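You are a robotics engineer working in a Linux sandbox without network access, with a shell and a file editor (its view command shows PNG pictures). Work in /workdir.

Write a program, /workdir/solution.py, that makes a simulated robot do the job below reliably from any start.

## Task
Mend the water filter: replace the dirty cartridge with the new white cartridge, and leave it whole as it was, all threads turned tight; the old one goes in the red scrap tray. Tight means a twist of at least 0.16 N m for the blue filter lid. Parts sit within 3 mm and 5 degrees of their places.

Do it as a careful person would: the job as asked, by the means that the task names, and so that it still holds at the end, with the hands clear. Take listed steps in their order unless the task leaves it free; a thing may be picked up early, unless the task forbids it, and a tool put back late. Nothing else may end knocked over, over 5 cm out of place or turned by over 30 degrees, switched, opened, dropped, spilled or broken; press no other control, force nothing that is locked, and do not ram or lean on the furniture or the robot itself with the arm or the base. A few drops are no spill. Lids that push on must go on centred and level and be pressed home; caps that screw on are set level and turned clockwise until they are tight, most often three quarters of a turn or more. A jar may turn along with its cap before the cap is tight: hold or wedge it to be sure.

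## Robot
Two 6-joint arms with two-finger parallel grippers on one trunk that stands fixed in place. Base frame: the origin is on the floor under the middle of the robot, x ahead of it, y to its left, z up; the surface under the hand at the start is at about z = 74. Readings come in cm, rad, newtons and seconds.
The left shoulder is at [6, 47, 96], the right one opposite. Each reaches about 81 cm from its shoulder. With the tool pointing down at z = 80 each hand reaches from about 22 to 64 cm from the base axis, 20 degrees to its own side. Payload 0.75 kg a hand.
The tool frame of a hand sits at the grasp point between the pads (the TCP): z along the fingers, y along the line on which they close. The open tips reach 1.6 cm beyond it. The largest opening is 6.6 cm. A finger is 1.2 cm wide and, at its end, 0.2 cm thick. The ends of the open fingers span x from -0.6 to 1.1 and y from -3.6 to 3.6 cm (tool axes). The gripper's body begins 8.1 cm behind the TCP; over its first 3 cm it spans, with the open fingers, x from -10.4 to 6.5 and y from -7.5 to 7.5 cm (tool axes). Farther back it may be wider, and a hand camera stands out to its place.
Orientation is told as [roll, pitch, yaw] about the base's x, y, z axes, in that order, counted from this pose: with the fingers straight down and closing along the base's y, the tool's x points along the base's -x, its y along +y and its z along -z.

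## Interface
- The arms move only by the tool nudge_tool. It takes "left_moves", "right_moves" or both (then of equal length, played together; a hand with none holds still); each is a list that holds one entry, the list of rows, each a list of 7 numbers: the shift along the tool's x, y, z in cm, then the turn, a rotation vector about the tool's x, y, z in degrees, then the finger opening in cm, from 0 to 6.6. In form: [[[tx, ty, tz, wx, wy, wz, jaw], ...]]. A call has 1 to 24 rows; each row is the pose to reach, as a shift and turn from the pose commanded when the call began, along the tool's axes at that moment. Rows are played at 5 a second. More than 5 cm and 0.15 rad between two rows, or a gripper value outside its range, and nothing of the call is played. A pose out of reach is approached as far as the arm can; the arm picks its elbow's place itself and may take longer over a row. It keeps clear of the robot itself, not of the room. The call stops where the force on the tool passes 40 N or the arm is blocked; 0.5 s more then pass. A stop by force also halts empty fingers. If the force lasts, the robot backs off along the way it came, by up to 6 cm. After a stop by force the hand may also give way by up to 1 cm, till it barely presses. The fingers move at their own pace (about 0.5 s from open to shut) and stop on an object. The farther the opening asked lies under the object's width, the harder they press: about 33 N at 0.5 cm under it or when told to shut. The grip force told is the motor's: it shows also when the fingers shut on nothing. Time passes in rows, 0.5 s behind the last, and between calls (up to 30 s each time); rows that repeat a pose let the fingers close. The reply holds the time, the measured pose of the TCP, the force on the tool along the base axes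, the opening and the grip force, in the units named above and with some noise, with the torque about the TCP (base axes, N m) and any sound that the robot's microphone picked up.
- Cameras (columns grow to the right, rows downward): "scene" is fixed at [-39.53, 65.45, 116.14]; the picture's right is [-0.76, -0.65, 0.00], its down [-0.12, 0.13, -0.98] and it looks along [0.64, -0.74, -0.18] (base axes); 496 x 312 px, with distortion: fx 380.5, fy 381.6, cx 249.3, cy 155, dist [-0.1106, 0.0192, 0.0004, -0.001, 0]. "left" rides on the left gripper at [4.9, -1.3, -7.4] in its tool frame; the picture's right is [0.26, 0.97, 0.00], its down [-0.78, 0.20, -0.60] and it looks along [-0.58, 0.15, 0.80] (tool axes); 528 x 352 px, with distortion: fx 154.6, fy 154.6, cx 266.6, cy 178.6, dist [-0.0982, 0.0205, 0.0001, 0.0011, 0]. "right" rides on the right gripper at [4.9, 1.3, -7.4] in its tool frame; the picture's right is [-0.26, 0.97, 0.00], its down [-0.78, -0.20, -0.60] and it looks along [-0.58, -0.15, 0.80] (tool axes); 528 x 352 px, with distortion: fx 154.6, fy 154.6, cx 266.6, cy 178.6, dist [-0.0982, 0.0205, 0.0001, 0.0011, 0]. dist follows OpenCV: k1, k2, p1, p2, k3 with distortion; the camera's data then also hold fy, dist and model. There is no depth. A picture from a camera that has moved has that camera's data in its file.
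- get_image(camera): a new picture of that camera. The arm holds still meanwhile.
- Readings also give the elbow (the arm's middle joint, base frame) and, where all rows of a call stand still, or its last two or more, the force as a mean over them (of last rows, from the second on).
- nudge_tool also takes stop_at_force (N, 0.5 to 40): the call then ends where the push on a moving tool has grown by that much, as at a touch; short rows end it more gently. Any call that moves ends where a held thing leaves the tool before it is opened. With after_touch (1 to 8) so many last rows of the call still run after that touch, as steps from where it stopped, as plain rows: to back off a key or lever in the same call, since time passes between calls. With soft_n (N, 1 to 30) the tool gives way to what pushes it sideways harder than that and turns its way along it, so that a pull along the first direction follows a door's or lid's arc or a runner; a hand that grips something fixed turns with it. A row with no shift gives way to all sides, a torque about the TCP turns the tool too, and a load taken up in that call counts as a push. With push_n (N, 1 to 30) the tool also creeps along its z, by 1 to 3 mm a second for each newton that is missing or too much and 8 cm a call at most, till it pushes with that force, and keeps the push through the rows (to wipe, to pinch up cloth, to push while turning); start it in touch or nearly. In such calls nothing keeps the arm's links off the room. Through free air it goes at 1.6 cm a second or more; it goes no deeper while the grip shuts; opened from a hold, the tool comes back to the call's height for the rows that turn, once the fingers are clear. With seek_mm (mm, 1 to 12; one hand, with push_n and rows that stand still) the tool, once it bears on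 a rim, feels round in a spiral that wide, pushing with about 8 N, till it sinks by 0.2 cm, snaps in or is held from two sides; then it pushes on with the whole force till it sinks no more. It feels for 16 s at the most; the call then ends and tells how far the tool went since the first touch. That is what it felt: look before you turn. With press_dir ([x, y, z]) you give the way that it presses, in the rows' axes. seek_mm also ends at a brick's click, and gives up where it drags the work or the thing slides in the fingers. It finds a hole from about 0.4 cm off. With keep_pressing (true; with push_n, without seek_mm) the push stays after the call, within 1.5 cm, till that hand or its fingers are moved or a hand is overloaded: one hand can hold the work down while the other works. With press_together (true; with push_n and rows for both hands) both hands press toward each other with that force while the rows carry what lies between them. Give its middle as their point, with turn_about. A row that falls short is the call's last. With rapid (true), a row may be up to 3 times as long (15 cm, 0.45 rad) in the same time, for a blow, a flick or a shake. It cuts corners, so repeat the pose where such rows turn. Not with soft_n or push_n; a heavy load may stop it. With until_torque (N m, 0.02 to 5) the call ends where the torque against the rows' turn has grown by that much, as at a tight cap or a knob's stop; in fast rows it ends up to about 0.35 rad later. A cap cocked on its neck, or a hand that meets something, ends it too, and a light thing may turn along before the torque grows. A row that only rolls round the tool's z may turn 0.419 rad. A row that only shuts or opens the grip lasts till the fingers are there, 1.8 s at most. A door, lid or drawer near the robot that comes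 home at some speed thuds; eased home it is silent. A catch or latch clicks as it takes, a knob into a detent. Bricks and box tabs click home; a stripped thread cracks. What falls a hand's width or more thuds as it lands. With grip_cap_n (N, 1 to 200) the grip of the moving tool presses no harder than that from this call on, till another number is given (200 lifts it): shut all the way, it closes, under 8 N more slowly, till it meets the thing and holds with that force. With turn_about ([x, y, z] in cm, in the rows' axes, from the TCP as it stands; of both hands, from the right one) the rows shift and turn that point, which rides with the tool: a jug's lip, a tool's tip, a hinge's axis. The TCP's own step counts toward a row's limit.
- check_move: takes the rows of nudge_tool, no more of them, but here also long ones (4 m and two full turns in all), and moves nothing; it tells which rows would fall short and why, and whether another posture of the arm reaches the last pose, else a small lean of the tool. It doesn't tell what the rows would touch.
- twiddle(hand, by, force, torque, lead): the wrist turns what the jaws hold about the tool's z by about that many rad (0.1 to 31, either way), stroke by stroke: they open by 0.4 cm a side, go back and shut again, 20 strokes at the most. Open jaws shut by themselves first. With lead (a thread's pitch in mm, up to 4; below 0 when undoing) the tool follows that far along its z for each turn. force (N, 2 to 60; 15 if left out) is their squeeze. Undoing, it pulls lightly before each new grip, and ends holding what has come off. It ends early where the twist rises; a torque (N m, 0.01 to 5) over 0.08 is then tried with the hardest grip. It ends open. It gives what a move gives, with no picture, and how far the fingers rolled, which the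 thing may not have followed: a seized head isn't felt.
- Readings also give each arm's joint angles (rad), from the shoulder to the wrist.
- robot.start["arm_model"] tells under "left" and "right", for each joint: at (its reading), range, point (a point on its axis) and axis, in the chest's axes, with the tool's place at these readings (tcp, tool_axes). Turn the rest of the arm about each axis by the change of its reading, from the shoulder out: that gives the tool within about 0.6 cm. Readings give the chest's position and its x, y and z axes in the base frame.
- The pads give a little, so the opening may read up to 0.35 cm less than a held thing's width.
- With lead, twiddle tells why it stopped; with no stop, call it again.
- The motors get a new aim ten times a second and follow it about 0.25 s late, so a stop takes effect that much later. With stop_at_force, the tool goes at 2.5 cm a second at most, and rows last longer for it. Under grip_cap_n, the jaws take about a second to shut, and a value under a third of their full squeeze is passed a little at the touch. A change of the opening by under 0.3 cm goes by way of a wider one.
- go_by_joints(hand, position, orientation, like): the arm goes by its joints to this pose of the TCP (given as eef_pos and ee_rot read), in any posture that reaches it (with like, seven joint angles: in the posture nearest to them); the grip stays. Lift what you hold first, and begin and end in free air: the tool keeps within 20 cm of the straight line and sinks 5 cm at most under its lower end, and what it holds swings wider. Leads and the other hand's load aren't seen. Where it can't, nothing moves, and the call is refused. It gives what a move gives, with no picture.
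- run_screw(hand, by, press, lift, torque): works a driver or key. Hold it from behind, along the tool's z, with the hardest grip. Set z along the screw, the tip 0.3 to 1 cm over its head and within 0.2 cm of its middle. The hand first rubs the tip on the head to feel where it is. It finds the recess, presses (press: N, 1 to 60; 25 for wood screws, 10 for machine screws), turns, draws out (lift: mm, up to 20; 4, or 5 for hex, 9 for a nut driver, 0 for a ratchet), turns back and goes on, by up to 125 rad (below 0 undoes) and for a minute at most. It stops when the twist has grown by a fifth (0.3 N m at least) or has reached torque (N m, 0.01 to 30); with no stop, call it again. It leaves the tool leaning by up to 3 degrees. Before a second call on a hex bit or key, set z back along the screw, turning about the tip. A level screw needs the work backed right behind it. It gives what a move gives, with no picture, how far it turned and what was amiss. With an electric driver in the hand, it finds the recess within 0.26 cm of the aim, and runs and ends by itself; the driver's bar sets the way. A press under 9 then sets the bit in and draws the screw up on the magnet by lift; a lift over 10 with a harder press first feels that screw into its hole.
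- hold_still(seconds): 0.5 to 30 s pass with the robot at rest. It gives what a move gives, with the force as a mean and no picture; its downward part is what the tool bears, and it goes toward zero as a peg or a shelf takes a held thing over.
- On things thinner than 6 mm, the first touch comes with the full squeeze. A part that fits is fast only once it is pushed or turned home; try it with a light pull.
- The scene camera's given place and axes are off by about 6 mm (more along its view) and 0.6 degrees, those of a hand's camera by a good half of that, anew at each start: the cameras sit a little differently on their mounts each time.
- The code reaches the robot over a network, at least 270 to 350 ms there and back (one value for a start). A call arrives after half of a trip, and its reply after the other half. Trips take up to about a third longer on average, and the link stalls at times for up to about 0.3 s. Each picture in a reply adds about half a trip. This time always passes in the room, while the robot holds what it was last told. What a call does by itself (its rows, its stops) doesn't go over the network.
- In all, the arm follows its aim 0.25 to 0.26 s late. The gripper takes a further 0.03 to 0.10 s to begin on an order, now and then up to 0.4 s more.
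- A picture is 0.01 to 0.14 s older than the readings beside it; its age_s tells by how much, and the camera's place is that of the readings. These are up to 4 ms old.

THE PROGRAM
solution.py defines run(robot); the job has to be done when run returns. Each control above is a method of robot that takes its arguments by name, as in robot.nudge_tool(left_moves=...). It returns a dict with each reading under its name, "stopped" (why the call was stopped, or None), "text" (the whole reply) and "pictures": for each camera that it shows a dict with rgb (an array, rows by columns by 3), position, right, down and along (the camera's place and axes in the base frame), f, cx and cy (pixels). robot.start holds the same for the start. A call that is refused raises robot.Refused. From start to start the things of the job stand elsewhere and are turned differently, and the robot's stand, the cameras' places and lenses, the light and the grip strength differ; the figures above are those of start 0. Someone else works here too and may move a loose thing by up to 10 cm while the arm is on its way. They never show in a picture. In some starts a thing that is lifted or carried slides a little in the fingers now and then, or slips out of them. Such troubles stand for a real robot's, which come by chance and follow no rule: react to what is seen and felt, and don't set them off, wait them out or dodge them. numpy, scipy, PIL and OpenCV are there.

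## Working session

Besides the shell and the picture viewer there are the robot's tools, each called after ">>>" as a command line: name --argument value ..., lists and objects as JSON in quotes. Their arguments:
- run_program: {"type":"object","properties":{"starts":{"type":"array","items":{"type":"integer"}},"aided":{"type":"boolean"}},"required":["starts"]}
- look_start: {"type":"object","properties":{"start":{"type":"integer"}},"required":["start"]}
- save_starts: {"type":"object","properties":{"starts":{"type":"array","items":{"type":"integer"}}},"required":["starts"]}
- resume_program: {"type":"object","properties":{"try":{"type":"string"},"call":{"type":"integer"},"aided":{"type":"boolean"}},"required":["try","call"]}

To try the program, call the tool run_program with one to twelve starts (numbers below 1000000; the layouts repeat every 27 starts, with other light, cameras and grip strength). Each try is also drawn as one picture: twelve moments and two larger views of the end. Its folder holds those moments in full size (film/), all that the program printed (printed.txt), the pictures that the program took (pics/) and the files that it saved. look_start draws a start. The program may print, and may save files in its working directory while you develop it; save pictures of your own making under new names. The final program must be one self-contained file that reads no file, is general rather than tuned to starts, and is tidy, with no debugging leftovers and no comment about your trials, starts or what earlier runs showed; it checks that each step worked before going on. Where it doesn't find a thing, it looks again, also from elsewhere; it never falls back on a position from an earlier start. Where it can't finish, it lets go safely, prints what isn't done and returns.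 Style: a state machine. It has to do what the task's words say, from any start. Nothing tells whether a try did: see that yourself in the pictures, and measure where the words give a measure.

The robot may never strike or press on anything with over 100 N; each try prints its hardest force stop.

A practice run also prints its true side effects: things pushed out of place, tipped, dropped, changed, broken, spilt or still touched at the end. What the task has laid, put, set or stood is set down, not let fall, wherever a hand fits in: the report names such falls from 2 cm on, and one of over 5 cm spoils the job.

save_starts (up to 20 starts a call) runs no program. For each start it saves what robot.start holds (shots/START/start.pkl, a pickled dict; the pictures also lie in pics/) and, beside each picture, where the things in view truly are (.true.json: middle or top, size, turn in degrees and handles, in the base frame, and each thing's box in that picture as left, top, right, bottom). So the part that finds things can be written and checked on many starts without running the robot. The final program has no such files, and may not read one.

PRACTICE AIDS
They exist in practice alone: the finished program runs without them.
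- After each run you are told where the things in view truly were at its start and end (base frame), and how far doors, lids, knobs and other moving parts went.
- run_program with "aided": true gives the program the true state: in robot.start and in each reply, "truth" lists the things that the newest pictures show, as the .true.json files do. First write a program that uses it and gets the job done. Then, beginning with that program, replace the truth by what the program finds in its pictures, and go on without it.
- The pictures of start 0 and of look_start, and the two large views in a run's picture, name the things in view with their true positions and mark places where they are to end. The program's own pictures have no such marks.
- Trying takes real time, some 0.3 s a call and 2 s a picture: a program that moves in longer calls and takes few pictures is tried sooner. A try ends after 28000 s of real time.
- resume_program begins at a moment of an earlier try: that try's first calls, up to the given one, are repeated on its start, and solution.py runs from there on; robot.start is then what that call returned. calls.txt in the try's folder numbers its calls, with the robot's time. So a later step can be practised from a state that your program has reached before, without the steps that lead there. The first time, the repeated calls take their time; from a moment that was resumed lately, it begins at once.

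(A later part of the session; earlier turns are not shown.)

```bash
cd /workdir && cat src/30_view.py src/40_fit.py
```

```text
# ---------------------------------------------------------------- pictures

class View(Pose):
    """A picture and the pose of its camera."""

    def __init__(self, picture, arm=None):
        axes = np.stack([picture[k] for k in ("right", "down", "along")], 1)
        super().__init__(picture["position"], Rotation.from_matrix(axes).as_matrix())
        self.rgb = np.asarray(picture["rgb"], np.float32)
        self.smooth = blur(self.rgb, 0.7)
        self.focal = np.array([picture["f"], picture.get("fy", picture["f"])])
        self.centre = np.array([picture["cx"], picture["cy"]])
        self.dist = np.array(picture.get("dist", np.zeros(5)), float)
        self.arm = arm
        if arm:
            self.q = arm.chain.inverse(self @ arm.mount.inverse(), arm.q)[0]
            self.follow_model()
            self.opening, self.load, self.hold = arm.opening, arm.load, arm.hold

    def project(self, points):
        local = (points - self.p) @ self.rot
        depth = np.maximum(local[..., 2], 1e-3)
        x, y = local[..., 0] / depth, local[..., 1] / depth
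        r2 = np.minimum(x * x + y * y, 9)
        k1, k2, p1, p2, k3 = self.dist
        gain = 1 + r2 * (k1 + r2 * (k2 + r2 * k3))
        return np.stack([x * gain + 2 * p1 * x * y + p2 * (r2 + 2 * x * x),
                         y * gain + 2 * p2 * x * y + p1 * (r2 + 2 * y * y)], -1) * self.focal + self.centre

    def detail(self, point):
        """How closely the view shows a point: zero if it is out of sight, else the more the nearer it is."""
        return sample(free_pixels(self), self.project(point[None, None]))[0, 0] / norm(point - self.p)

    def tool(self):
        """The pose of the tool that carries the camera."""
        return self @ self.arm.camera(self.q, self.arm.errors).inverse() @ self.arm.pose(self.q)

    def follow_model(self):
        camera = self.arm.camera(self.q, self.arm.errors)
        self.p, self.rot = camera.p, camera.rot

    def correct(self, change):
        self.p, self.rot = self.p + change[:3], turn(change[3:]) @ self.rot

    def off_model(self, errors=None):
        """Shift and turn from where the arm's model puts the camera."""
        camera = self.arm.camera(self.q, self.arm.errors if errors is None else errors)
        return np.r_[self.p - camera.p, turn_vector(self.rot @ camera.rot.T)]


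def plane(xs, ys, z):
    x, y = np.meshgrid(xs, ys, indexing="ij")
    return np.stack([x, y, np.full_like(x, z)], -1)


class Table:
    """A map of the table's grain. Matching pictures on it tells the cameras' true poses and the arms' errors."""

    PER_CM, CELL = 4, 20
    GRID = plane(np.arange(15, 85, 1 / PER_CM), np.arange(-60, 40, 1 / PER_CM), TABLE)
    CELLS = GRID[CELL // 2::CELL, CELL // 2::CELL]
    ERROR_WEIGHT = 1 / np.r_[np.array([0.7, 0.7, 0.8, 2.5, 2.5, 2.5]) * DEG, [0.4] * 3, [0.4 * DEG] * 3] ** 2
    POSE_WEIGHT = 1 / np.r_[[0.04] * 3, [0.06 * DEG] * 3] ** 2
    ROUGH_WEIGHT = 1 / np.r_[[0.6] * 3, [3 * DEG] * 3] ** 2

    def __init__(self, arms):
        self.arms, self.views, self.map = arms, [], None

    def grain(self, view):
        """The fine pattern of the wood as seen from straight above, and where the view shows it."""
        if not hasattr(view, "wood"):
            r, g, b = cv2.split(blur(view.rgb, 1.2) + 2)
            wood = ((r > 70) & (r > 1.35 * b) & (g > 1.12 * b) & (r < 1.9 * g) & (r > 1.05 * g)).astype(np.uint8)
            wood = cv2.erode(cv2.dilate(wood, np.ones((3, 3))), np.ones((9, 9)), borderValue=0)
            view.wood = np.dstack([np.log(view.rgb @ np.float32([0.3, 0.55, 0.15]) + 10), wood])
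        light, seen = cv2.split(sample(view.wood, view.project(self.GRID)))
        ray = self.GRID - view.p
        seen = ((seen > 0.99) & (np.hypot(ray[..., 0], ray[..., 1]) < -1.5 * ray[..., 2])).astype(np.float32)
        fine, wide = (blur(light * seen, sigma) / (blur(seen, sigma) + 1e-4) for sigma in (0.8, 3.5))
        return (fine - wide) * seen, seen

    @staticmethod
    def flow(view, points):
        """How table points seen by fixed pixels move with the camera's shift and turn."""
        ray = points - view.p
        shift = np.tile(np.eye(2, 3), (len(points), 1, 1))
        shift[:, :, 2] = -ray[:, :2] / ray[:, 2:]
        return np.concatenate([shift, np.cross(ray[:, None], shift)], 2)

    def match(self, first, second):
        """Places where two patterns agree, the small shifts between them there and their weights."""
        def total(image):
            return cv2.resize(image, self.CELLS.shape[1::-1], interpolation=cv2.INTER_AREA) * self.CELL ** 2

        both = cv2.erode(first[1] * second[1], np.ones((3, 3)))
        gx, gy = (g * both * self.PER_CM for g in np.gradient((first[0] + second[0]) / 2))
        a, b = first[0] * both, second[0] * both
        count = total(both)
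        good = (count > 0.3 * self.CELL ** 2) & (total(a * b) > 0.45 * np.sqrt(total(a * a) * total(b * b) + 1e-9))
        tensor = np.stack([total(u * v)[good] for u in (gx, gy) for v in (gx, gy)], 1).reshape(-1, 2, 2)
        spread = np.linalg.inv(tensor + 1e-6 * np.eye(2))
        shifts = np.einsum("nij,nj->ni", spread, np.stack([total(g * (b - a))[good] for g in (gx, gy)], 1))
        noise = 12 * total((b - a) ** 2)[good] / count[good] + 1e-5
        return self.CELLS[good], shifts, np.linalg.inv(spread * noise[:, None, None] + 0.02 ** 2 * np.eye(2))

    @staticmethod
    def normal_equations(jac, shifts, weights, guess):
        rest = shifts + jac @ guess
        misfit = np.einsum("ni,nij,nj->n", rest, weights, rest)
        weighted = jac.transpose(0, 2, 1) @ (weights / (1 + misfit / max(6, 3 * np.median(misfit)))[:, None, None])
        return (weighted @ jac).sum(0), (weighted @ shifts[..., None]).sum(0)[:, 0]

    def search(self, view, reach):
        """Bring a view that lies up to `reach` cm off onto the map; tells how well they then agree."""
        pattern, seen = self.grain(view)
        far, half = int(reach * self.PER_CM), 18
        padded = np.pad(self.map[0], far)
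        points, scores = [], []
        for i in range(half, seen.shape[0] - half, half):
            for j in range(half, seen.shape[1] - half, half):
                patch = np.s_[i - half:i + half, j - half:j + half]
                if seen[patch].mean() < 0.6 or self.map[1][patch].mean() < 0.4:
                    continue
                around = padded[i - half:i + half + 2 * far, j - half:j + half + 2 * far]
                own = (pattern[patch] ** 2).sum() + 1e-6
                other = np.maximum(cv2.matchTemplate(around ** 2, seen[patch], cv2.TM_CCORR), 0) + 0.1 * own
                scores.append(cv2.matchTemplate(around, pattern[patch], cv2.TM_CCORR) / np.sqrt(own * other))
                points.append(self.GRID[i, j])
        count = len(points)
        if count < 5:
            return 0.0
        scores = np.maximum(scores, 0.01) ** 2
        jac = self.flow(view, np.array(points))
        peaks = np.stack(np.unravel_index(scores.reshape(count, -1).argmax(1), scores.shape[1:]), 1)
        odds = scores.max((1, 2)).astype(float) ** 2
        picks = np.random.default_rng(0).choice(count, (3000, 4), p=odds / odds.sum())
        a = jac[picks].reshape(-1, 8, 6).transpose(0, 2, 1) / 0.15
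        b = (peaks[picks].reshape(-1, 8, 1) - far) / self.PER_CM / 0.15
        guesses = np.linalg.solve(a @ a.transpose(0, 2, 1) + np.diag(self.ROUGH_WEIGHT), a @ b)[..., 0]
        cells = np.clip(np.rint(np.einsum("nij,kj->kni", jac, guesses) * self.PER_CM).astype(int) + far, 0, 2 * far)
        agreement = scores[np.arange(count), cells[..., 0], cells[..., 1]].mean(1)
        view.correct(guesses[agreement.argmax()])
        return agreement.max()

    def add(self, view):
        """Take a view into the map, if it fits."""
        view.follow_model()
        if self.views:
            self.search(view, 8)
            if self.search(view, 2) < 0.25:
                return False
        self.views.append(view)
        self.adjust(2)
        return True

    def adjust(self, rounds):
        """Fit all the map's views and both arms' errors together."""
        count = len(self.views)
        size = 6 * count + 12 * len(self.arms)
        slots = np.arange(6 * count).reshape(count, 6)
        arm_slots = dict(zip(self.arms, np.arange(6 * count, size).reshape(-1, 12)))
        for _ in range(rounds):
            base, pull = np.zeros((size, size)), np.zeros(size)
            for arm, index in arm_slots.items():
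                base[index, index] += self.ERROR_WEIGHT
                pull[index] += self.ERROR_WEIGHT * arm.errors
            for view, slot in zip(self.views, slots):
                off = view.off_model()
                slopes = [(view.off_model(view.arm.errors + d) - off) / 1e-4 for d in np.eye(12) * 1e-4]
                jac, index = np.hstack([np.eye(6), np.transpose(slopes)]), np.r_[slot, arm_slots[view.arm]]
                base[np.ix_(index, index)] += jac.T * self.POSE_WEIGHT @ jac
                pull[index] += jac.T * self.POSE_WEIGHT @ off
            grains = [self.grain(view) for view in self.views]
            pairs = []
            for i in range(count):
                for j in range(i):
                    points, shifts, weights = self.match(grains[i], grains[j])
                    if len(points) > 5:
                        jac = np.concatenate([self.flow(self.views[i], points), -self.flow(self.views[j], points)], 2)
                        pairs.append((np.r_[slots[i], slots[j]], jac, shifts, weights * 2 / count))
            change = np.zeros(size)
            for _ in range(4):
                matrix, vector = base.copy(), pull.copy()
                for index, *pair in pairs:
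                    block, part = self.normal_equations(*pair, change[index])
                    matrix[np.ix_(index, index)] += block
                    vector[index] += part
                change = -np.linalg.solve(matrix, vector)
            for view, slot in zip(self.views, slots):
                view.correct(change[slot])
            for arm, index in arm_slots.items():
                arm.errors = arm.errors + change[index]
        pattern, seen = np.sum([self.grain(view) for view in self.views], 0)
        self.map = pattern / np.maximum(seen, 1), np.minimum(seen, 1)

    def bare(self):
        """The cells of the map at which the views agree on the grain."""
        grains = [self.grain(view) for view in self.views]
        count = sum(seen for _, seen in grains)
        even = np.array([p / np.sqrt(blur(p * p, 4) / (blur(seen, 4) + 1e-3) + 1e-5) for p, seen in grains])
        agreement = (even.sum(0) ** 2 - (even ** 2).sum(0)) / np.maximum(count * (count - 1), 1)
        return cv2.morphologyEx(np.uint8(blur(agreement, 4) > 0.25), cv2.MORPH_OPEN, np.ones((13, 13))) > 0


# ---------------------------------------------------------------- fitting shapes to outlines

def rings(*profile):
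    """Points on circles about the z axis, each given as (radius, z)."""
    angles = np.linspace(0, 2 * np.pi, 48, endpoint=False)
    return np.vstack([np.c_[r * np.cos(angles), r * np.sin(angles), np.full(48, z)] for r, z in profile])


def box(half_x, half_y, low, high):
    return np.array([[x, y, z] for x in (-half_x, half_x) for y in (-half_y, half_y) for z in (low, high)])


def silhouette(view, points):
    """The corners of a convex body's outline, as indices."""
    local = (points - view.p) @ view.rot
    flat = local[:, :2] / np.maximum(local[:, 2:], 0.3)
    return cv2.convexHull(flat.astype(np.float32), returnPoints=False)[:, 0]


def outline(view, points, spacing=2.0):
    """Evenly spaced points of a convex body's outline: their weights on the corners, pixels and outward normals."""
    corners = silhouette(view, points)
    corners = np.r_[corners, corners[0]]
    steps = np.linalg.norm(np.diff(view.project(points[corners]), axis=0), axis=1)
    way = np.r_[0, np.cumsum(np.clip(steps, 1e-6, 400))]
    where = np.interp(np.arange(0, way[-1], spacing), way, np.arange(len(way)))
    edge = np.minimum(where.astype(int), len(steps) - 1)
    mix = np.zeros((len(where), len(points)))
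    mix[np.arange(len(edge)), corners[edge]] += 1 - (where - edge)
    mix[np.arange(len(edge)), corners[edge + 1]] += where - edge
    uv = view.project(mix @ points)
    along = view.project(mix @ points + 1e-3 * (points[corners[edge + 1]] - points[corners[edge]])) - uv
    normals = along[:, ::-1] * [1, -1] / (np.linalg.norm(along, axis=1, keepdims=True) + 1e-12)
    return mix, uv, normals


def cover(view, bodies, margin=0):
    """The pixels that convex bodies take up."""
    mask = np.zeros(view.rgb.shape[:2], np.uint8)
    for body in bodies:
        cv2.fillPoly(mask, [np.rint(np.clip(outline(view, body, 4.0)[1], -2000, 2000)).astype(np.int32)], 1)
    return cv2.dilate(mask, np.ones((2 * margin + 1,) * 2)).astype(np.float32)


def free_pixels(view, wanted=None):
    """The pixels that the fingers leave free, and their load too unless that is the wanted thing."""
    tool = view.tool()
    blade = np.vstack([box(0.65, 0.15, 1.7, 1.7) + [0, 0.15, 0], box(1.0, 0, -6.5, -6.5) + [0, 0.2, 0],
                       box(1.6, 0, -7.0, -3.5) + [0, 3.6, 0]])
    knuckle = box(2.1, 1.5, -7.0, -4.0) + [0, 2.5, 0]
    bodies = [tool((part + [0, view.opening / 2, 0]) * [1, side, 1]) for part in (blade, knuckle) for side in (-1, 1)]
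    if view.load not in (None, wanted):
        bodies += [(tool @ view.hold.inverse())(part.points) for part in view.load.parts]
    return 1 - cover(view, bodies, 2)


Part = namedtuple("Part", "points colour hidden_by", defaults=[()])
Part.__doc__ = """A convex part of a thing: its corners, the weights on red, green and blue that make it brighter than
its surroundings (or ANY_EDGE, or None if it only hides), and the parts that may hide its outline."""
ANY_EDGE = "any"
CONTRAST = 7


def find_edges(view, colour, free, uv, normals, reach):
    """How far along each normal the strongest edge lies, and how strong it is."""
    offsets = np.arange(-reach - 1.5, reach + 1.6, 0.5)
    line = uv[:, None] + normals[:, None] * offsets[:, None]
    values, usable = sample(view.smooth, line), sample(free, line) > 0.99
    fall = values[:, :-4] - values[:, 4:]
    fall = abs(fall).max(2) if colour == ANY_EDGE else fall @ np.float32(colour)
    fall *= usable[:, :-4] & usable[:, 4:]
    best = 1 + fall[:, 1:-1].argmax(1)
    before, peak, after = (fall[np.arange(len(uv)), best + k] for k in (-1, 0, 1))
    shift = offsets[2 + best] + 0.25 * (after - before) / np.maximum(2 * peak - before - after, 1e-6)
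    return shift, peak * (peak >= np.maximum(before, after)) * (np.minimum(before, after) > 0)


class Edges:
    """The edges that some views show near the outline of a thing at a pose."""

    def __init__(self, thing, views, pose, reach):
        self.found, self.visible, self.strength = [], 0, 0
        for view, clear in views:
            for points, colour, hidden_by in thing.parts:
                if colour is None or ((pose(points) - view.p) @ view.rot)[:, 2].min() < 1:
                    continue
                free = clear * (1 - cover(view, [pose(thing.parts[k].points) for k in hidden_by], 1))
                mix, uv, normals = outline(view, pose(points))
                shift, strength = find_edges(view, colour, free, uv, normals, reach)
                good = strength > CONTRAST
                self.visible += (sample(cv2.erode(free, np.ones((3, 3))), uv[None]) > 0.99).sum()
                self.strength += np.minimum(strength[good], 5 * CONTRAST).sum()
                self.found.append((view, mix[good] @ points, (uv + normals * shift[:, None])[good], normals[good]))
        self.visible = max(self.visible, 25)
        self.strength /= self.visible

    def misses(self, pose):
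        """By how many pixels the outline at a pose misses each edge."""
        return np.concatenate([[]] + [((view.project(pose(points)) - uv) * normals).sum(1)
                                      for view, points, uv, normals in self.found])


def fit_pose(thing, views, guess, spread, reaches, frame=None):
    """Fit a thing's pose to its edges; gives the pose and the share of the outline that lies on an edge.

    spread is the likely size of the guess's error: three shifts and three turns, in `frame`.
    """
    views = [(view, free_pixels(view, thing)) for view in views]
    frame = frame or Pose(guess.p)
    local, spread, numbers = frame.inverse() @ guess, np.array(spread), np.zeros(6)

    def pose(x):
        return frame @ Pose(x[:3] * spread[:3], turn(x[3:] * spread[3:])) @ local

    def misfit(x, edges, scale):
        misses = edges.misses(pose(x))
        return np.r_[np.sign(misses) * scale * np.sqrt(np.log1p((misses / scale) ** 2)), x]

    for reach in reaches:
        edges = Edges(thing, views, pose(numbers), reach)
        numbers = least_squares(misfit, numbers, args=(edges, max(0.6, reach / 4)), max_nfev=15).x
    return pose(numbers), (abs(edges.misses(pose(numbers))) < 1).sum() / edges.visible
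```

```bash
cd /workdir && cat src/50_things.py
```

```text
# ---------------------------------------------------------------- things

def ramp(value, low, high):
    return np.clip((value - low) / (high - low), 0, 1)


def blue(r, g, b):
    return ramp(b / r, 1.1, 1.4)


def yellow(r, g, b):
    return ramp(b / g, 0.58, 0.42) * ramp(g / r, 0.58, 0.68)


def red(r, g, b):
    return ramp(r / g, 1.7, 2.1) * ramp(b / g, 0.6, 0.75)


def pale(r, g, b):
    return ramp(b / r, 0.66, 0.78) * ramp(r, 70, 100) * ramp(b / r, 1.3, 1.15)


def brown(r, g, b):
    return ramp(r / b, 1.35, 1.6) * ramp(r / g, 2.2, 1.9)


def hole(r, g, b):
    return ramp(r / cv2.morphologyEx(r, cv2.MORPH_CLOSE, np.ones((31, 31))), 0.65, 0.45)


def other_than(tint):
    return lambda r, g, b: 1 - tint(r, g, b)


Mark = namedtuple("Mark", "tint height inner outer")
Mark.__doc__ = "A level ring about a standing thing's axis that shows one tint."
Grip = namedtuple("Grip", "hold width")
Grip.__doc__ = "A way to take a thing: the tool's pose in its frame and the opening that holds it."


def grip(height, depth, lean, width):
    """The grip in which a thing's axis crosses the pads at this height, `depth` beyond the TCP."""
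    rot = tool_axes(0, lean)
    return Grip(Pose(UP * height - depth * rot[:, 2], rot), width)


class Thing:
    """A part of the job. Its frame lies in the middle of the face that it stands on."""

    PER_CM = 3
    name, parts, marks, grips = "", [], [], []
    radius = height = 0.0  # of the cylinder that the hand has to keep clear of
    foot = (0.0, 0.0)      # half the sides of the rectangle that it takes up on the table
    may_slide = 0.0        # how far it may slide in the fingers before it is gripped anew
    period = None          # the turn after which it looks the same; None if it is round

    def __init__(self):
        self.pose = None

    def top(self):
        return self.pose.p[2] + self.height

    def gap(self, points):
        """How far points lie from its footprint, seen from above."""
        local = upright(self.pose.p, self.pose.yaw).inverse()(points)[..., :2]
        return np.linalg.norm(np.maximum(abs(local) - self.foot, 0), axis=-1)

    def blocks(self, points):
        """How far points lie beside its low base and its tall body, each with the height of its top."""
        beside = np.maximum(np.linalg.norm((points - self.pose.p)[:, :2], axis=1) - self.radius, 0)
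        return (self.gap(points), TABLE + min(self.height, 3.2)), (beside, self.top())

    def spots(self, views, z, near=None, within=14, avoid=None):
        """The likeliest places at which the thing may stand on height z, with how well its tints show there."""
        low, high = ((15, -60), (80, 35)) if near is None else (near[:2] - within - 12, near[:2] + within + 12)
        floor = plane(*(np.arange(a, b, 1 / self.PER_CM) for a, b in zip(low, high)), z)
        score = np.ones(floor.shape[:2])
        if near is not None:
            score *= np.linalg.norm(floor - at(near, z), axis=2) < within
        if avoid is not None:
            score *= avoid.gap(floor) > 0
        frees = [free_pixels(view) for view in views]
        for tint, height, inner, outer in self.marks:
            grid, votes = floor + UP * height, 0
            for view, free in zip(views, frees):
                ray = view.p - grid
                weight = ramp(ray[..., 2:] / np.linalg.norm(ray, axis=2, keepdims=True) ** 3, 0, 1 / 25 ** 2)
                votes += weight * sample(np.dstack([tint(*cv2.split(view.smooth + 4)) * free, free]), view.project(grid))
            steps = np.arange(-int(outer * self.PER_CM), int(outer * self.PER_CM) + 1) / self.PER_CM
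            radii = np.hypot(*np.meshgrid(steps, steps))
            ring = (radii >= inner) & (radii <= outer)
            shown, seen = cv2.split(cv2.filter2D(votes, -1, ring / ring.sum()))
            score *= (np.maximum(shown, 0) / (seen + 0.05)) ** (1 / len(self.marks))
        peaks = np.argwhere((score >= cv2.dilate(score, np.ones((9, 9)))) & (score > 0.5))
        return sorted(((score[i, j], floor[i, j]) for i, j in peaks), key=lambda spot: -spot[0])[:4]

    def best_turn(self, views, p, reach):
        """The upright pose at p whose outline meets the strongest edges."""
        if not self.period:
            return upright(p)
        views = [(view, free_pixels(view)) for view in views]
        poses = [upright(p, yaw) for yaw in np.arange(0, self.period, 6 * DEG)]
        return max(poses, key=lambda pose: Edges(self, views, pose, reach).strength)

    def find(self, views, levels, near=None, within=14, avoid=None):
        """Look for the thing standing on one of these levels; tells whether it is there."""
        best, found = 0.35, False
        spots = [spot for z in levels for spot in self.spots(views, z, near, within, avoid)]
        for score, p in sorted(spots, key=lambda spot: -spot[0]):
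            nearest = sorted(views, key=lambda view: -view.detail(p + UP * self.height / 2))[:4]
            for first in (5, 4, 3), (9, 5, 3):
                if score * 0.75 < best:
                    break
                pose = upright(p)
                for reaches in first, (3, 2):
                    pose = self.best_turn(nearest, pose.p, reaches[1])
                    pose, share = fit_pose(self, nearest, pose, (1, 1, 1e-3, 1e-4, 1e-4, 0.1), reaches)
                if score * share > best:
                    best, found, self.pose = score * share, True, pose
        return found

    def measure(self, views, guess):
        """Fit the place, height and tilt of the thing near where it should be; tells whether it is there."""
        pose, share = max((fit_pose(self, views, guess, (0.5, 0.5, 0.5, 0.01, 0.01, 0.05), reaches)
                           for reaches in ((4, 2, 2), (8, 4, 2, 2))), key=lambda fit: fit[1])
        there = share > 0.5 and bool(self.spots(views, pose.p[2], pose(UP * self.marks[0].height), 1.5))
        if there:
            self.pose = pose
        return there


NOT_WOOD, NOT_RED, BRIGHT, DIM = (-0.6, 0, 1), (-1, 0, 0.4), (0, 0.3, 0.7), (-0.7, -0.3, 0)


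class Housing(Thing):
    """The clear tube on its blue base and metal plate."""

    name, radius, height, foot, period = "housing", 3.3, 13.0, (8.0, 6.5), np.pi
    by_lid = [grip(15.8, 0.4, lean, 5.7) for lean in (0.45, 0.7, 0.9)]
    by_neck = [grip(11.9, 0.6, lean, 5.1) for lean in (0.45, 0.7, 0.9)]
    parts = [Part(box(8.03, 6.53, 0.4, 0.4), NOT_WOOD, (1, 2)),
             Part(rings((3.32, 0.4), (3.32, 4.1), (3.0, 4.4)), NOT_RED, (2, 3)),
             Part(rings((2.6, 4.4), (2.9, 19.5)), None),
             Part(box(7.0, 1.0, 1.0, 3.2), None)]
    marks = [Mark(pale, 0.4, 4.2, 6.3), Mark(other_than(pale), 2.0, 0, 3), Mark(other_than(brown), 2.0, 2.4, 4.2),
             Mark(other_than(pale), 0, 10.4, 11.5)]


class Lid(Thing):
    """The blue screw lid, turned by the bar on its top and carried by its body."""

    name, radius, height, foot, period = "lid", 2.9, 7.6, (2.9, 2.9), np.pi
    by_bar = grip(7.7, 0, 0, 1.1)
    grips, may_slide = [grip(2.4, 0.6, lean, 5.7) for lean in (0.25, 0.45, 0.65)], 1.5
    parts = [Part(rings((2.87, 0.3), (2.87, 5.5), (2.57, 5.8)), NOT_RED, (1,)),
             Part(box(2.27, 0.55, 5.8, 7.5), ANY_EDGE)]
    marks = [Mark(blue, 5.6, 0, 2.5), Mark(other_than(blue), 5.6, 3.3, 4.2)]


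class Cap(Thing):
    """The yellow disc that centres the cartridge under the lid, taken by its knob. A stem hangs below it."""

    name, radius, height, foot = "centring cap", 2.2, 1.5, (2.2, 2.2)
    grips, may_slide = [grip(1.05 + 0.5 * min(lean, 0.5), 1.15, lean, 1.25) for lean in (0.12, 0.3, 0.5, 0.7)], 0.35
    parts = [Part(rings((2.15, 0), (2.15, 0.43)), (0.3, 0.7, -1.5), (1,)),
             Part(rings((0.65, 0.43), (0.65, 1.5)), ANY_EDGE)]
    marks = [Mark(yellow, 0.4, 0.7, 1.9), Mark(other_than(yellow), 0.4, 2.5, 3.2)]


class Cartridge(Thing):
    """A cartridge, taken near its upper end."""

    radius, height, foot = 2.0, 12.2, (2.0, 2.0)
    grips, may_slide = [grip(11.15, 0.5, lean, 3.8) for lean in (0.48, 0.65)], 0.7

    def __init__(self, name, tint, end_colour):
        super().__init__()
        self.name = name
        self.parts = [Part(rings((1.95, 12.2)), end_colour), Part(rings((0.83, 12.2)), DIM),
                      Part(rings((1.97, 0), (1.97, 12.0)), ANY_EDGE, (0,))]
        self.marks = [Mark(hole, 12.2, 0, 0.7), Mark(tint, 12.2, 1.1, 1.75), Mark(other_than(hole), 12.2, 1.1, 1.75)]


class Holder(Thing):
    name, radius, height, foot, period = "cap holder", 2.8, 2.3, (2.8, 2.8), np.pi / 2
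    parts = [Part(box(2.8, 2.8, 1.0, 1.0), (-0.3, 0, 1))]
    marks = [Mark(pale, 1.0, 1.3, 2.7), Mark(other_than(pale), 1.0, 4.0, 5.0)]


class Tray(Thing):
    name, radius, height, foot, period = "scrap tray", 6.0, 3.0, (6.0, 9.0), np.pi
    parts = [Part(np.vstack([box(5.9, 8.9, 3.0, 3.0), box(5.5, 8.5, 0, 0)]), (0.3, -1, 0))]
    marks = [Mark(red, 1.5, 0, 5.5), Mark(red, 1.5, 0, 9.5), Mark(other_than(red), 1.5, 10.0, 12.0)]
```

```bash
cd /workdir && cat src/60_bench.py
```

```text
# ---------------------------------------------------------------- handling

SEATED, CAPPED, SHUT, LOOSE = TABLE + 3.6, TABLE + 15.8, TABLE + 11.9, TABLE + 12.8  # cartridge, cap, lid, lid
IN_HOLDER, IN_TRAY = TABLE + 2.3, TABLE + 0.4
HOVER = 3.8
HAND = np.vstack([plane(np.linspace(-10.4, 6.5, 9), np.linspace(-7.5, 7.5, 9), -8.1).reshape(-1, 3),
                  plane(np.linspace(-2, 2, 3), np.linspace(-7, 7, 9), -3.5).reshape(-1, 3),
                  box(1, 3.6, 1.6, 1.6), box(1, 5.3, -1, -1)])
SWIVELS = np.array([0, 20, -20, 40, -40, 60, -60, 90, -90]) * DEG


class Bench:
    """The arms, the things on the table and the ways of looking at and handling them."""

    def __init__(self, robot):
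        self.arms = self.right, self.left = Arm(robot, "right"), Arm(robot, "left")
        self.table = Table(self.arms)
        self.housing, self.lid, self.cap, self.holder, self.tray = Housing(), Lid(), Cap(), Holder(), Tray()
        self.old, self.new = Cartridge("old cartridge", brown, ANY_EDGE), Cartridge("new cartridge", pale, BRIGHT)
        self.things = [self.housing, self.lid, self.cap, self.holder, self.tray, self.old, self.new]
        self.room = None  # how far each cell of the table lies from its edge and from things that are not the job's

    def standing(self):
        """The things whose place is known and that no hand holds."""
        return [thing for thing in self.things if thing.pose and thing not in (self.right.load, self.left.load)]

    def chart_room(self):
        known = self.table.bare() | np.any([thing.gap(Table.GRID) < 2.5 for thing in self.standing()], 0)
        known = cv2.morphologyEx(np.pad(np.uint8(known), 30), cv2.MORPH_CLOSE, np.ones((41, 41)))
        self.room = cv2.distanceTransform(known, cv2.DIST_L2, 5)[30:-30, 30:-30] / Table.PER_CM

    def clearance(self, tool, p):
        """The room between a hand that works at p and the things around."""
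        points = tool(HAND)
        gaps = [np.hypot(beside, np.maximum(points[:, 2] - top, 0)).min()
                for thing in self.standing() if apart(thing.pose.p, p) > 2 for beside, top in thing.blocks(points)]
        return min(gaps + [3.0])

    def stance(self, arm, p, hold, yaws=None):
        """The upright pose at p in which the arm has most room for a thing so held; None if there is none."""
        poses = [upright(p, yaw) for yaw in (arm.heading(p) + SWIVELS - hold.yaw if yaws is None else yaws)]
        rooms = [(self.clearance(pose @ hold, p), pose) for pose in poses]
        for room, pose in sorted(rooms, key=lambda option: -option[0]):
            if room > 1 and arm.reaches(pose @ hold) and arm.reaches((pose @ hold).raised(HOVER)):
                return pose
        return None

    def free_spot(self, arm, easy):
        """A near place on the table for the load, best within `easy` cm of the right shoulder."""
        thing, grid = arm.load, Table.GRID
        gap = np.min([other.gap(grid) for other in self.standing()], 0) - thing.radius
        far, way = (np.linalg.norm(grid[..., :2] - p[:2], axis=2) for p in (self.right.shoulder, thing.pose.p))
        cost = way + 5 * np.maximum([4 - gap, 8 - self.room, far - easy], 0).sum(0)
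        free = (gap > 1.5) & (self.room > thing.radius + 2) & (np.roll(self.room, -4 * Table.PER_CM, 0) > 8)
        grid, cost, free = grid[::4, ::4], cost[::4, ::4], free[::4, ::4]
        for place in grid[free][cost[free].argsort()]:
            if self.stance(arm, place, arm.hold):
                return place
        raise Trouble(f"there is no free place for the {thing.name}")

    def travel(self, arm, goal):
        """Go up, across and down to a pose, over whatever stands near the way."""
        now = arm.pose()
        hang = arm.hold.p[2] + 2.5 if arm.load else 4.0
        heights = [now.p[2], goal.p[2], TABLE + hang]
        for thing in self.standing():
            for beside, top in thing.blocks(np.linspace(now.p, goal.p, 20)):
                if beside.min() < 14:
                    heights.append(top + (hang if beside.min() < 7.5 else -2))
        if apart(now.p, goal.p) > 0.6:
            arm.rise(max(heights), step=3.0)
            if max(heights) > goal.p[2] + 0.6:
                arm.move(goal.level(max(heights)))
        arm.move(goal)

    def rest(self, arm):
        p = np.array([34.0, 38.0 * np.sign(arm.shoulder[1]), 104.0])
        if norm(arm.pose().p - p) > 5:
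            self.travel(arm, Pose(p, tool_axes(arm.heading(p))))

    def view_of(self, arm, p, side, height):
        """Take a picture in which p shows beyond the fingertips, shifted to one side by this slope."""
        rot = turn(UP * (arm.heading(p) - arm.hold.yaw)) @ arm.hold.rot if arm.load else tool_axes(arm.heading(p), 0.3)
        ray, camera = rot @ [0, side, 1], rot @ arm.mount.p
        place = p + ray * (height + camera[2] - p[2]) / ray[2] - camera
        place[0] = np.clip(place[0], p[0] - 4 if arm.load else min(p[0], 24), p[0])
        self.travel(arm, Pose(place, rot))
        return arm.look()

    def locate(self, arm, thing, levels, views=None):
        """Find a thing near its last place: from here or in the given views, else from other places too."""
        views, near = views or [arm.look()], thing.pose.p
        avoid = self.housing if thing is self.holder else None
        for side in (0.35, -0.35, 0.0, None):
            if thing.find(views, levels, near, avoid=avoid):
                return
            if side is not None:
                views = views[-1:] + [self.view_of(arm, near, side, 101.0)]
        raise Trouble(f"the {thing.name} is not to be seen")

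    def locate_site(self, arm, thing, height):
        """Find what a load is to go onto, looking past the load."""
        p = thing.pose.p
        view = self.view_of(arm, p, 0.4 if arm.heading(arm.pose().p) < arm.heading(p) else -0.4, height)
        if arm.load:
            self.check_hold(arm, view)
        self.locate(arm, thing, [TABLE], [view])
        self.move_along(thing, p)
        return thing.pose.p

    def move_along(self, thing, before):
        """Note that whatever sits on a thing has moved with it from its place before."""
        for other in self.standing():
            if other is not thing and apart(other.pose.p, before) < 1.5:
                other.pose = Pose(at(thing.pose.p, other.pose.p[2]), other.pose.rot)

    def plan_grasp(self, arm, thing, then=()):
        """The thing's pose and a grip that takes it and could also put it at the places `then`, or None."""
        for option in thing.grips:
            pose = self.stance(arm, thing.pose.p, option.hold)
            if pose and all(self.stance(arm, place, option.hold) for place in then):
                return pose, option
        return None

    def take(self, arm, thing, levels, then=()):
        """Grip a standing thing, looking again until it is where the hand expects it."""
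        self.rest(self.left if arm is self.right else self.right)
        arm.jaw = OPEN
        for _ in range(4):
            plan, before = self.plan_grasp(arm, thing, then), thing.pose
            if plan is None:
                raise Trouble(f"the {arm.side} hand cannot get at the {thing.name}")
            pose, option = plan
            tool = pose @ option.hold
            tops = [other.top() for other in self.standing() if apart(other.pose.p, pose.p) < 1.5]
            self.travel(arm, tool.level(max(tool.p[2] + HOVER, max(tops) + 3.0)))
            self.locate(arm, thing, levels)
            if thing is self.housing:
                self.move_along(thing, before.p)
            if norm(thing.pose.p - before.p) < 1.2:
                return self.seize(arm, thing, upright(thing.pose.p, pose.yaw), option)
        raise Trouble(f"the {thing.name} does not stay in its place")

    def seize(self, arm, thing, pose, option):
        """Come down on a thing at a pose, shut the fingers and check that they hold it."""
        tool = pose @ option.hold
        arm.jaw = min(3 * option.width, OPEN)
        if arm.jaw == OPEN:
            arm.settle(tool.level(arm.pose().p[2] - 1), within=0.15, height=0.8)
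            if arm.lower(tool.raised(0.6), step=2.0) > 0.6:
                raise Trouble(f"the fingers are held up on their way to the {thing.name}")
        arm.settle(tool, height=0.12 if thing is self.cap else 0.25)
        hold = upright(pose.p, thing.pose.yaw).inverse() @ arm.pose()
        arm.grip(0)
        if abs(arm.opening - option.width) > 0.4:
            raise Trouble(f"the fingers missed the {thing.name}")
        arm.load, arm.hold, arm.width = thing, hold, arm.opening

    def lift(self, arm, z):
        """Raise the load straight up until its foot is seen at height z."""
        arm.rise(z + arm.hold.p[2], step=0.7)
        self.check_hold(arm, arm.look())
        arm.rise(z + arm.hold.p[2], step=0.7)

    def pick_up(self, arm, thing, levels, then=()):
        """Take a thing and lift it a little. If it slides in the fingers, set it down and take it anew."""
        for last in False, False, True:
            if arm.load is not thing:
                self.take(arm, thing, levels, then)
                limit = arm.hold.p[2] + thing.may_slide
                self.lift(arm, thing.pose.p[2] + 2.5)
                if arm.hold.p[2] > limit and not last:
                    self.put(arm, thing.pose.p, 1.5, [thing.pose.yaw])

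    def check_hold(self, arm, view):
        """See how the load sits in the fingers: it may have slid down or swung."""
        thing, tool = arm.load, view.tool()
        pose, share = None, 0.35
        for swing, slide in [(swing, slide) for swing in (0, 0.15, -0.15) for slide in (0, 0.6, 1.2, 1.8, 2.4, -0.6)]:
            guess = (tool @ Pose(UP * 0, turn([0, swing, 0])) @ arm.hold.inverse()).raised(-slide)
            fit = fit_pose(thing, [view], guess, (0.2, 0.1, 0.4, 0.01, 0.03, 0.01), (6, 4, 3, 2), tool)
            if fit[1] > share + 0.03:
                pose, share = fit
            if share > (0.6 if swing else 0.8):
                break
        if pose is None:
            raise Trouble(f"the {thing.name} does not sit right in the hand")
        arm.hold = view.hold = pose.inverse() @ tool

    def put(self, arm, p, entry, yaws=None, slack=0.45):
        """Line the load up `entry` cm over p, lower it until it rests there and let go."""
        thing, pose = arm.load, self.stance(arm, p, arm.hold, yaws) or self.stance(arm, p, arm.hold)
        if pose is None:
            raise Trouble(f"the {arm.side} hand cannot bring the {thing.name} to {p.round(1)}")
        self.travel(arm, (pose @ arm.hold).raised(entry + 2.0))
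        self.check_hold(arm, arm.look())
        tool, foot = pose @ arm.hold, arm.hold.inverse().p
        arm.settle(tool.raised(entry), foot, within=slack / 4.5, height=0.3)
        if entry > 3:
            if arm.lower(tool.raised(entry - 1.6)) > 0.5 or arm.lower(tool.raised(1.3), step=1.2) > 0.5:
                raise Trouble(f"the {thing.name} is held up on its way down")
            arm.settle(tool.raised(1.0), foot, height=0.3)
        if arm.lower(tool.raised(-0.6)) > slack + 0.6:
            self.check_hold(arm, arm.look())
            if (arm.pose() @ arm.hold.inverse()).p[2] > p[2] + slack:
                raise Trouble(f"the {thing.name} does not go home")
        self.release(arm)

    def release(self, arm, rise=HOVER):
        """Let go of a load that rests on something, and rise clear of it."""
        thing, tool = arm.load, arm.pose()
        thing.pose = tool @ arm.hold.inverse()
        arm.let_go()
        arm.rise(max(tool.p[2] + rise, thing.top() + 2.5))
        arm.grip(OPEN)

    def confirm(self, arm, thing, p, within=0.45):
        """Check in a picture that a thing stands upright at p."""
        if not thing.measure([arm.look()], upright(p, thing.pose.yaw)):
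            self.locate(arm, thing, [p[2]])
        off = thing.pose(UP * thing.height) - UP * thing.height - p
        if norm(off[:2]) > within or abs(off[2]) > 0.5:
            raise Trouble(f"the {thing.name} does not sit in its place")

    def stand_aside(self, arm, easy):
        """Stand the load on a free place of the table."""
        thing, p = arm.load, self.free_spot(arm, easy)
        self.put(arm, p, 1.0, slack=1.2)
        self.confirm(arm, thing, p, within=15)

    def fetch(self, thing, levels, site):
        """Pick a thing up with the right hand; the left hand first brings it nearer if it stands too far off."""
        if self.right.load is thing:
            return
        if self.left.load or not self.plan_grasp(self.right, thing, then=[site]):
            self.pick_up(self.left, thing, levels)
            self.stand_aside(self.left, easy=65)
        self.pick_up(self.right, thing, levels, then=[site])
```

```bash
cd /workdir && cat src/70_job.py
```

```text
# ---------------------------------------------------------------- the job

THREAD = 3 * 2 * np.pi  # from tight to free
SNUG, TIGHT = 0.25, 0.36  # N m: the least twist that counts, and the twist aimed for
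SURVEY = {  # places of the tool, each with its yaw and lean
    "left": [(40, 14, 103, -0.7, 0.4), (44, 13, 100, -2.2, 0.0), (46, 16, 100, 0.6, 0.0), (48, 18, 100, -0.6, 0.7)],
    "right": [(40, -30, 105, 0.5, 0.3), (34, -40, 103, 0.2, 0.0), (42, -20, 100, -0.9, 0.0), (46, -16, 103, 0.7, 0.6),
              (34, -8, 104, 0.9, 0.3), (42, -13, 100, 2.3, 0.0), (38, -16, 100, 0.7, 0.0)],
}


class Job(Bench):
    """The state machine. Each state does one step, checks it and names the next state."""

    def __init__(self, robot):
        super().__init__(robot)
        self.wound = THREAD       # how far the lid is screwed on
        self.drawn = np.zeros(3)  # how far the filter has been carried from its place

    def survey(self):
        """Calibrate the arms and find the things."""
        shift = np.array([1.5, 1.0, 1.0]) * min(len(self.table.views), 2)
        views = []
        for arm in self.left, self.right:
            views.append(arm.look())
            for *p, yaw, lean in SURVEY[arm.side]:
                arm.move(Pose(p + shift, tool_axes(yaw, lean)))
                views.append(arm.look())
            self.rest(arm)
        views = views[1:] + views[:1]
        for _ in range(2):
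            views = [view for view in views if not self.table.add(view)]
        self.table.adjust(3)
        views = self.table.views
        if any(sum(view.arm is arm for view in views) < len(SURVEY[arm.side]) for arm in self.arms):
            raise Trouble("too few pictures show the table")
        for thing in self.housing, self.new, self.holder, self.tray:
            if not thing.find(views, [TABLE], avoid=None if thing is self.housing else self.housing):
                raise Trouble(f"the {thing.name} is not to be seen")
        if not self.lid.find(views, [SHUT], self.housing.pose.p, 3):
            raise Trouble("the lid is not to be seen")
        self.cap.pose, self.old.pose = (upright(at(self.housing.pose.p, z)) for z in (CAPPED, SEATED))
        self.chart_room()
        return self.unscrew

    def shift_filter(self, by):
        """Carry the filter a short way, just clear of the table."""
        arm, housing = self.right, self.housing
        housing.grips = housing.by_lid if self.wound > 1 else housing.by_neck
        self.take(arm, housing, [TABLE], then=[housing.pose.p + by])
        start, tool = housing.pose, arm.pose()
        goal = Pose(tool.p + by, tool.rot)
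        try:
            arm.rise(tool.p[2] + 1.2, step=0.4)
            arm.move(goal.raised(1.2), step=0.5)
            arm.settle(goal.raised(0.8), within=0.15, height=0.7)
        finally:
            arm.lower(arm.pose().level(goal.p[2] - 0.3))
            arm.let_go()
            arm.rise(98.0)
            way = at(arm.pose().p - tool.p, 0)
            housing.pose = Pose(start.p + way, start.rot)
            self.move_along(housing, start.p)
            self.drawn += way
        self.locate_site(arm, housing, 100.0)

    def draw_near(self, spare):
        """Bring the filter to where the right hand can turn its lid, with `spare` cm of height left over."""
        high = upright(at(self.housing.pose.p, LOOSE + 2.0 + spare)) @ self.lid.by_bar.hold
        lack = self.right.drawn_in(high).p - high.p
        if lack.any():
            self.shift_filter(lack + 1.5 * lack / norm(lack))

    def find_lid(self, spare):
        """Find the filter with the lid on it, and have it within reach."""
        arm = self.right
        arm.jaw = OPEN
        self.locate_site(arm, self.housing, 100.0)
        if self.wound > 1:
            self.draw_near(spare)
        self.locate(arm, self.lid, [np.interp(self.wound, (0, THREAD), (LOOSE, SHUT))])

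    def stroke(self, angle, per_row, **options):
        """Grip the lid's bar anew and turn it by up to `angle`, pressing the filter onto the table."""
        arm, lid, sign = self.right, self.lid, np.sign(angle)

        def pose():
            wound_back = arm.heading(lid.pose.p) + sign * 78 * DEG
            return upright(at(lid.pose(UP * 6.5), lid.pose.p[2]), wound_back + wrap(lid.pose.yaw - wound_back, np.pi))

        if arm.load:
            self.release(arm, rise=2.0)
            arm.move((pose() @ lid.by_bar.hold).raised(2.2), swing=0.14)
        else:
            self.travel(arm, (pose() @ lid.by_bar.hold).raised(HOVER))
        if not lid.measure([arm.look()], pose()):
            raise Trouble("the lid is not where the hand expects it")
        self.seize(arm, lid, pose(), lid.by_bar)
        before = arm.q[5]
        arm.roll(sign * min(abs(angle), 165 * DEG - sign * before), per_row, push_n=8, **options)
        self.wound += arm.q[5] - before

    def unscrew(self):
        self.find_lid(spare=3.0)
        while self.wound > -0.5:
            self.stroke(-self.wound - 0.7, 15 * DEG)
        self.release(self.right)
        return self.park_lid

    def park_lid(self):
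        arm, housing = self.right, self.housing
        self.wound, before = 0.0, housing.pose
        self.pick_up(arm, self.lid, [LOOSE, TABLE])
        if housing.measure([arm.look()], before.raised(2.0)) and housing.pose.p[2] > TABLE + 1:
            housing.pose, self.wound = before, np.pi
            arm.lower(arm.pose().raised(-4))
            self.release(arm)
            return self.unscrew
        housing.pose = before
        self.lift(arm, CAPPED + 4.0)
        self.stand_aside(arm, easy=56)
        return self.park_cap

    def park_cap(self):
        arm, cap = self.right, self.cap
        self.pick_up(arm, cap, [CAPPED, IN_HOLDER], then=[at(self.holder.pose.p, IN_HOLDER)])
        p = at(self.locate_site(arm, self.holder, 92.0), IN_HOLDER)
        self.put(arm, p, 1.5)
        self.confirm(arm, cap, p, within=0.7)
        return self.scrap_old

    def scrap_old(self):
        arm, old = self.right, self.old
        self.pick_up(arm, old, [SEATED, IN_TRAY, TABLE])
        self.lift(arm, self.housing.top() + 2.0)
        p = at(self.locate_site(arm, self.tray, 100.0), IN_TRAY)
        self.put(arm, p, 1.0, slack=1.2)
        self.confirm(arm, old, p, within=2.5)
        return self.insert_new

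    def insert_new(self):
        arm, new = self.right, self.new
        self.fetch(new, [TABLE, SEATED], at(self.housing.pose.p, SEATED))
        p = at(self.locate_site(arm, self.housing, 101.0), SEATED)
        self.put(arm, p, self.housing.top() + 0.7 - SEATED)
        self.confirm(arm, new, p)
        return self.refit_cap

    def refit_cap(self):
        arm, cap, new = self.right, self.cap, self.new
        self.pick_up(arm, cap, [IN_HOLDER, CAPPED], then=[at(new.pose.p, CAPPED)])
        self.travel(arm, (upright(new.pose.p, arm.heading(new.pose.p) - arm.hold.yaw) @ arm.hold).level(96.0))
        self.locate(arm, new, [SEATED])
        p = at(new.pose.p, CAPPED)
        self.put(arm, p, 1.5)
        self.confirm(arm, cap, p)
        return self.set_lid

    def set_lid(self):
        arm, lid, housing = self.right, self.lid, self.housing
        if not arm.load:
            self.locate_site(arm, housing, 100.0)
            self.draw_near(spare=0.5)
        self.fetch(lid, [TABLE, LOOSE], at(housing.pose.p, LOOSE + 2))
        p = at(self.locate_site(arm, housing, 97.0), LOOSE)
        along_pipes = arm.heading(p) - arm.hold.yaw
        along_pipes += wrap(housing.pose.yaw - along_pipes, np.pi)
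        self.put(arm, p, CAPPED + 1.1 - LOOSE, [along_pipes])
        self.confirm(arm, lid, p)
        return self.tighten

    def tighten(self):
        arm, lid = self.right, self.lid
        self.find_lid(spare=0.0)
        while self.wound < 1.5 * THREAD:
            self.stroke(np.pi, 8 * DEG, until_torque=0.22)
            for _ in range(10):
                if not (arm.stopped or 0.14 < arm.twist) or arm.twist > TIGHT or arm.q[5] > 168 * DEG:
                    break
                arm.roll((3 if arm.twist > SNUG else 5) * DEG, 2 * DEG, push_n=10)
            if arm.twist > TIGHT or (arm.twist > SNUG and arm.q[5] < 160 * DEG):
                break
        else:
            raise Trouble("the thread does not take")
        arm.roll(-2 * DEG, 2 * DEG)
        self.release(arm)
        self.confirm(arm, lid, at(lid.pose.p, SHUT), within=1.0)
        return self.put_back

    def put_back(self):
        if norm(self.drawn) > 1:
            self.shift_filter(-self.drawn)
        return self.withdraw

    def withdraw(self):
        for arm in self.arms:
            if arm.load:
                self.put(arm, self.free_spot(arm, easy=99), 2.0, slack=3.0)
            self.rest(arm)
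        return None

    def back_off(self):
        """After a step that went wrong: let go of what is not being carried, and raise the hands."""
        for arm in self.arms:
            if arm.load is self.lid and arm.width < 2:
                self.release(arm)
            if not arm.load and arm.opening < 3:
                arm.grip(3.0)
            arm.rise(min(arm.pose().p[2] + 12, 101.0))


def run(robot):
    job = Job(robot)
    state, visits, troubled = job.survey, Counter(), False
    while state:
        visits[state] += 1
        if visits[state] > 4:
            print(f"Not done: the step {state.__name__} and those after it.")
            state = None if state == job.withdraw else job.withdraw
            continue
        print(state.__name__)
        try:
            if troubled:
                job.back_off()
            state, troubled = state(), False
        except (Trouble, robot.Refused) as trouble:
            print(f"  {trouble}")
            troubled = True
```

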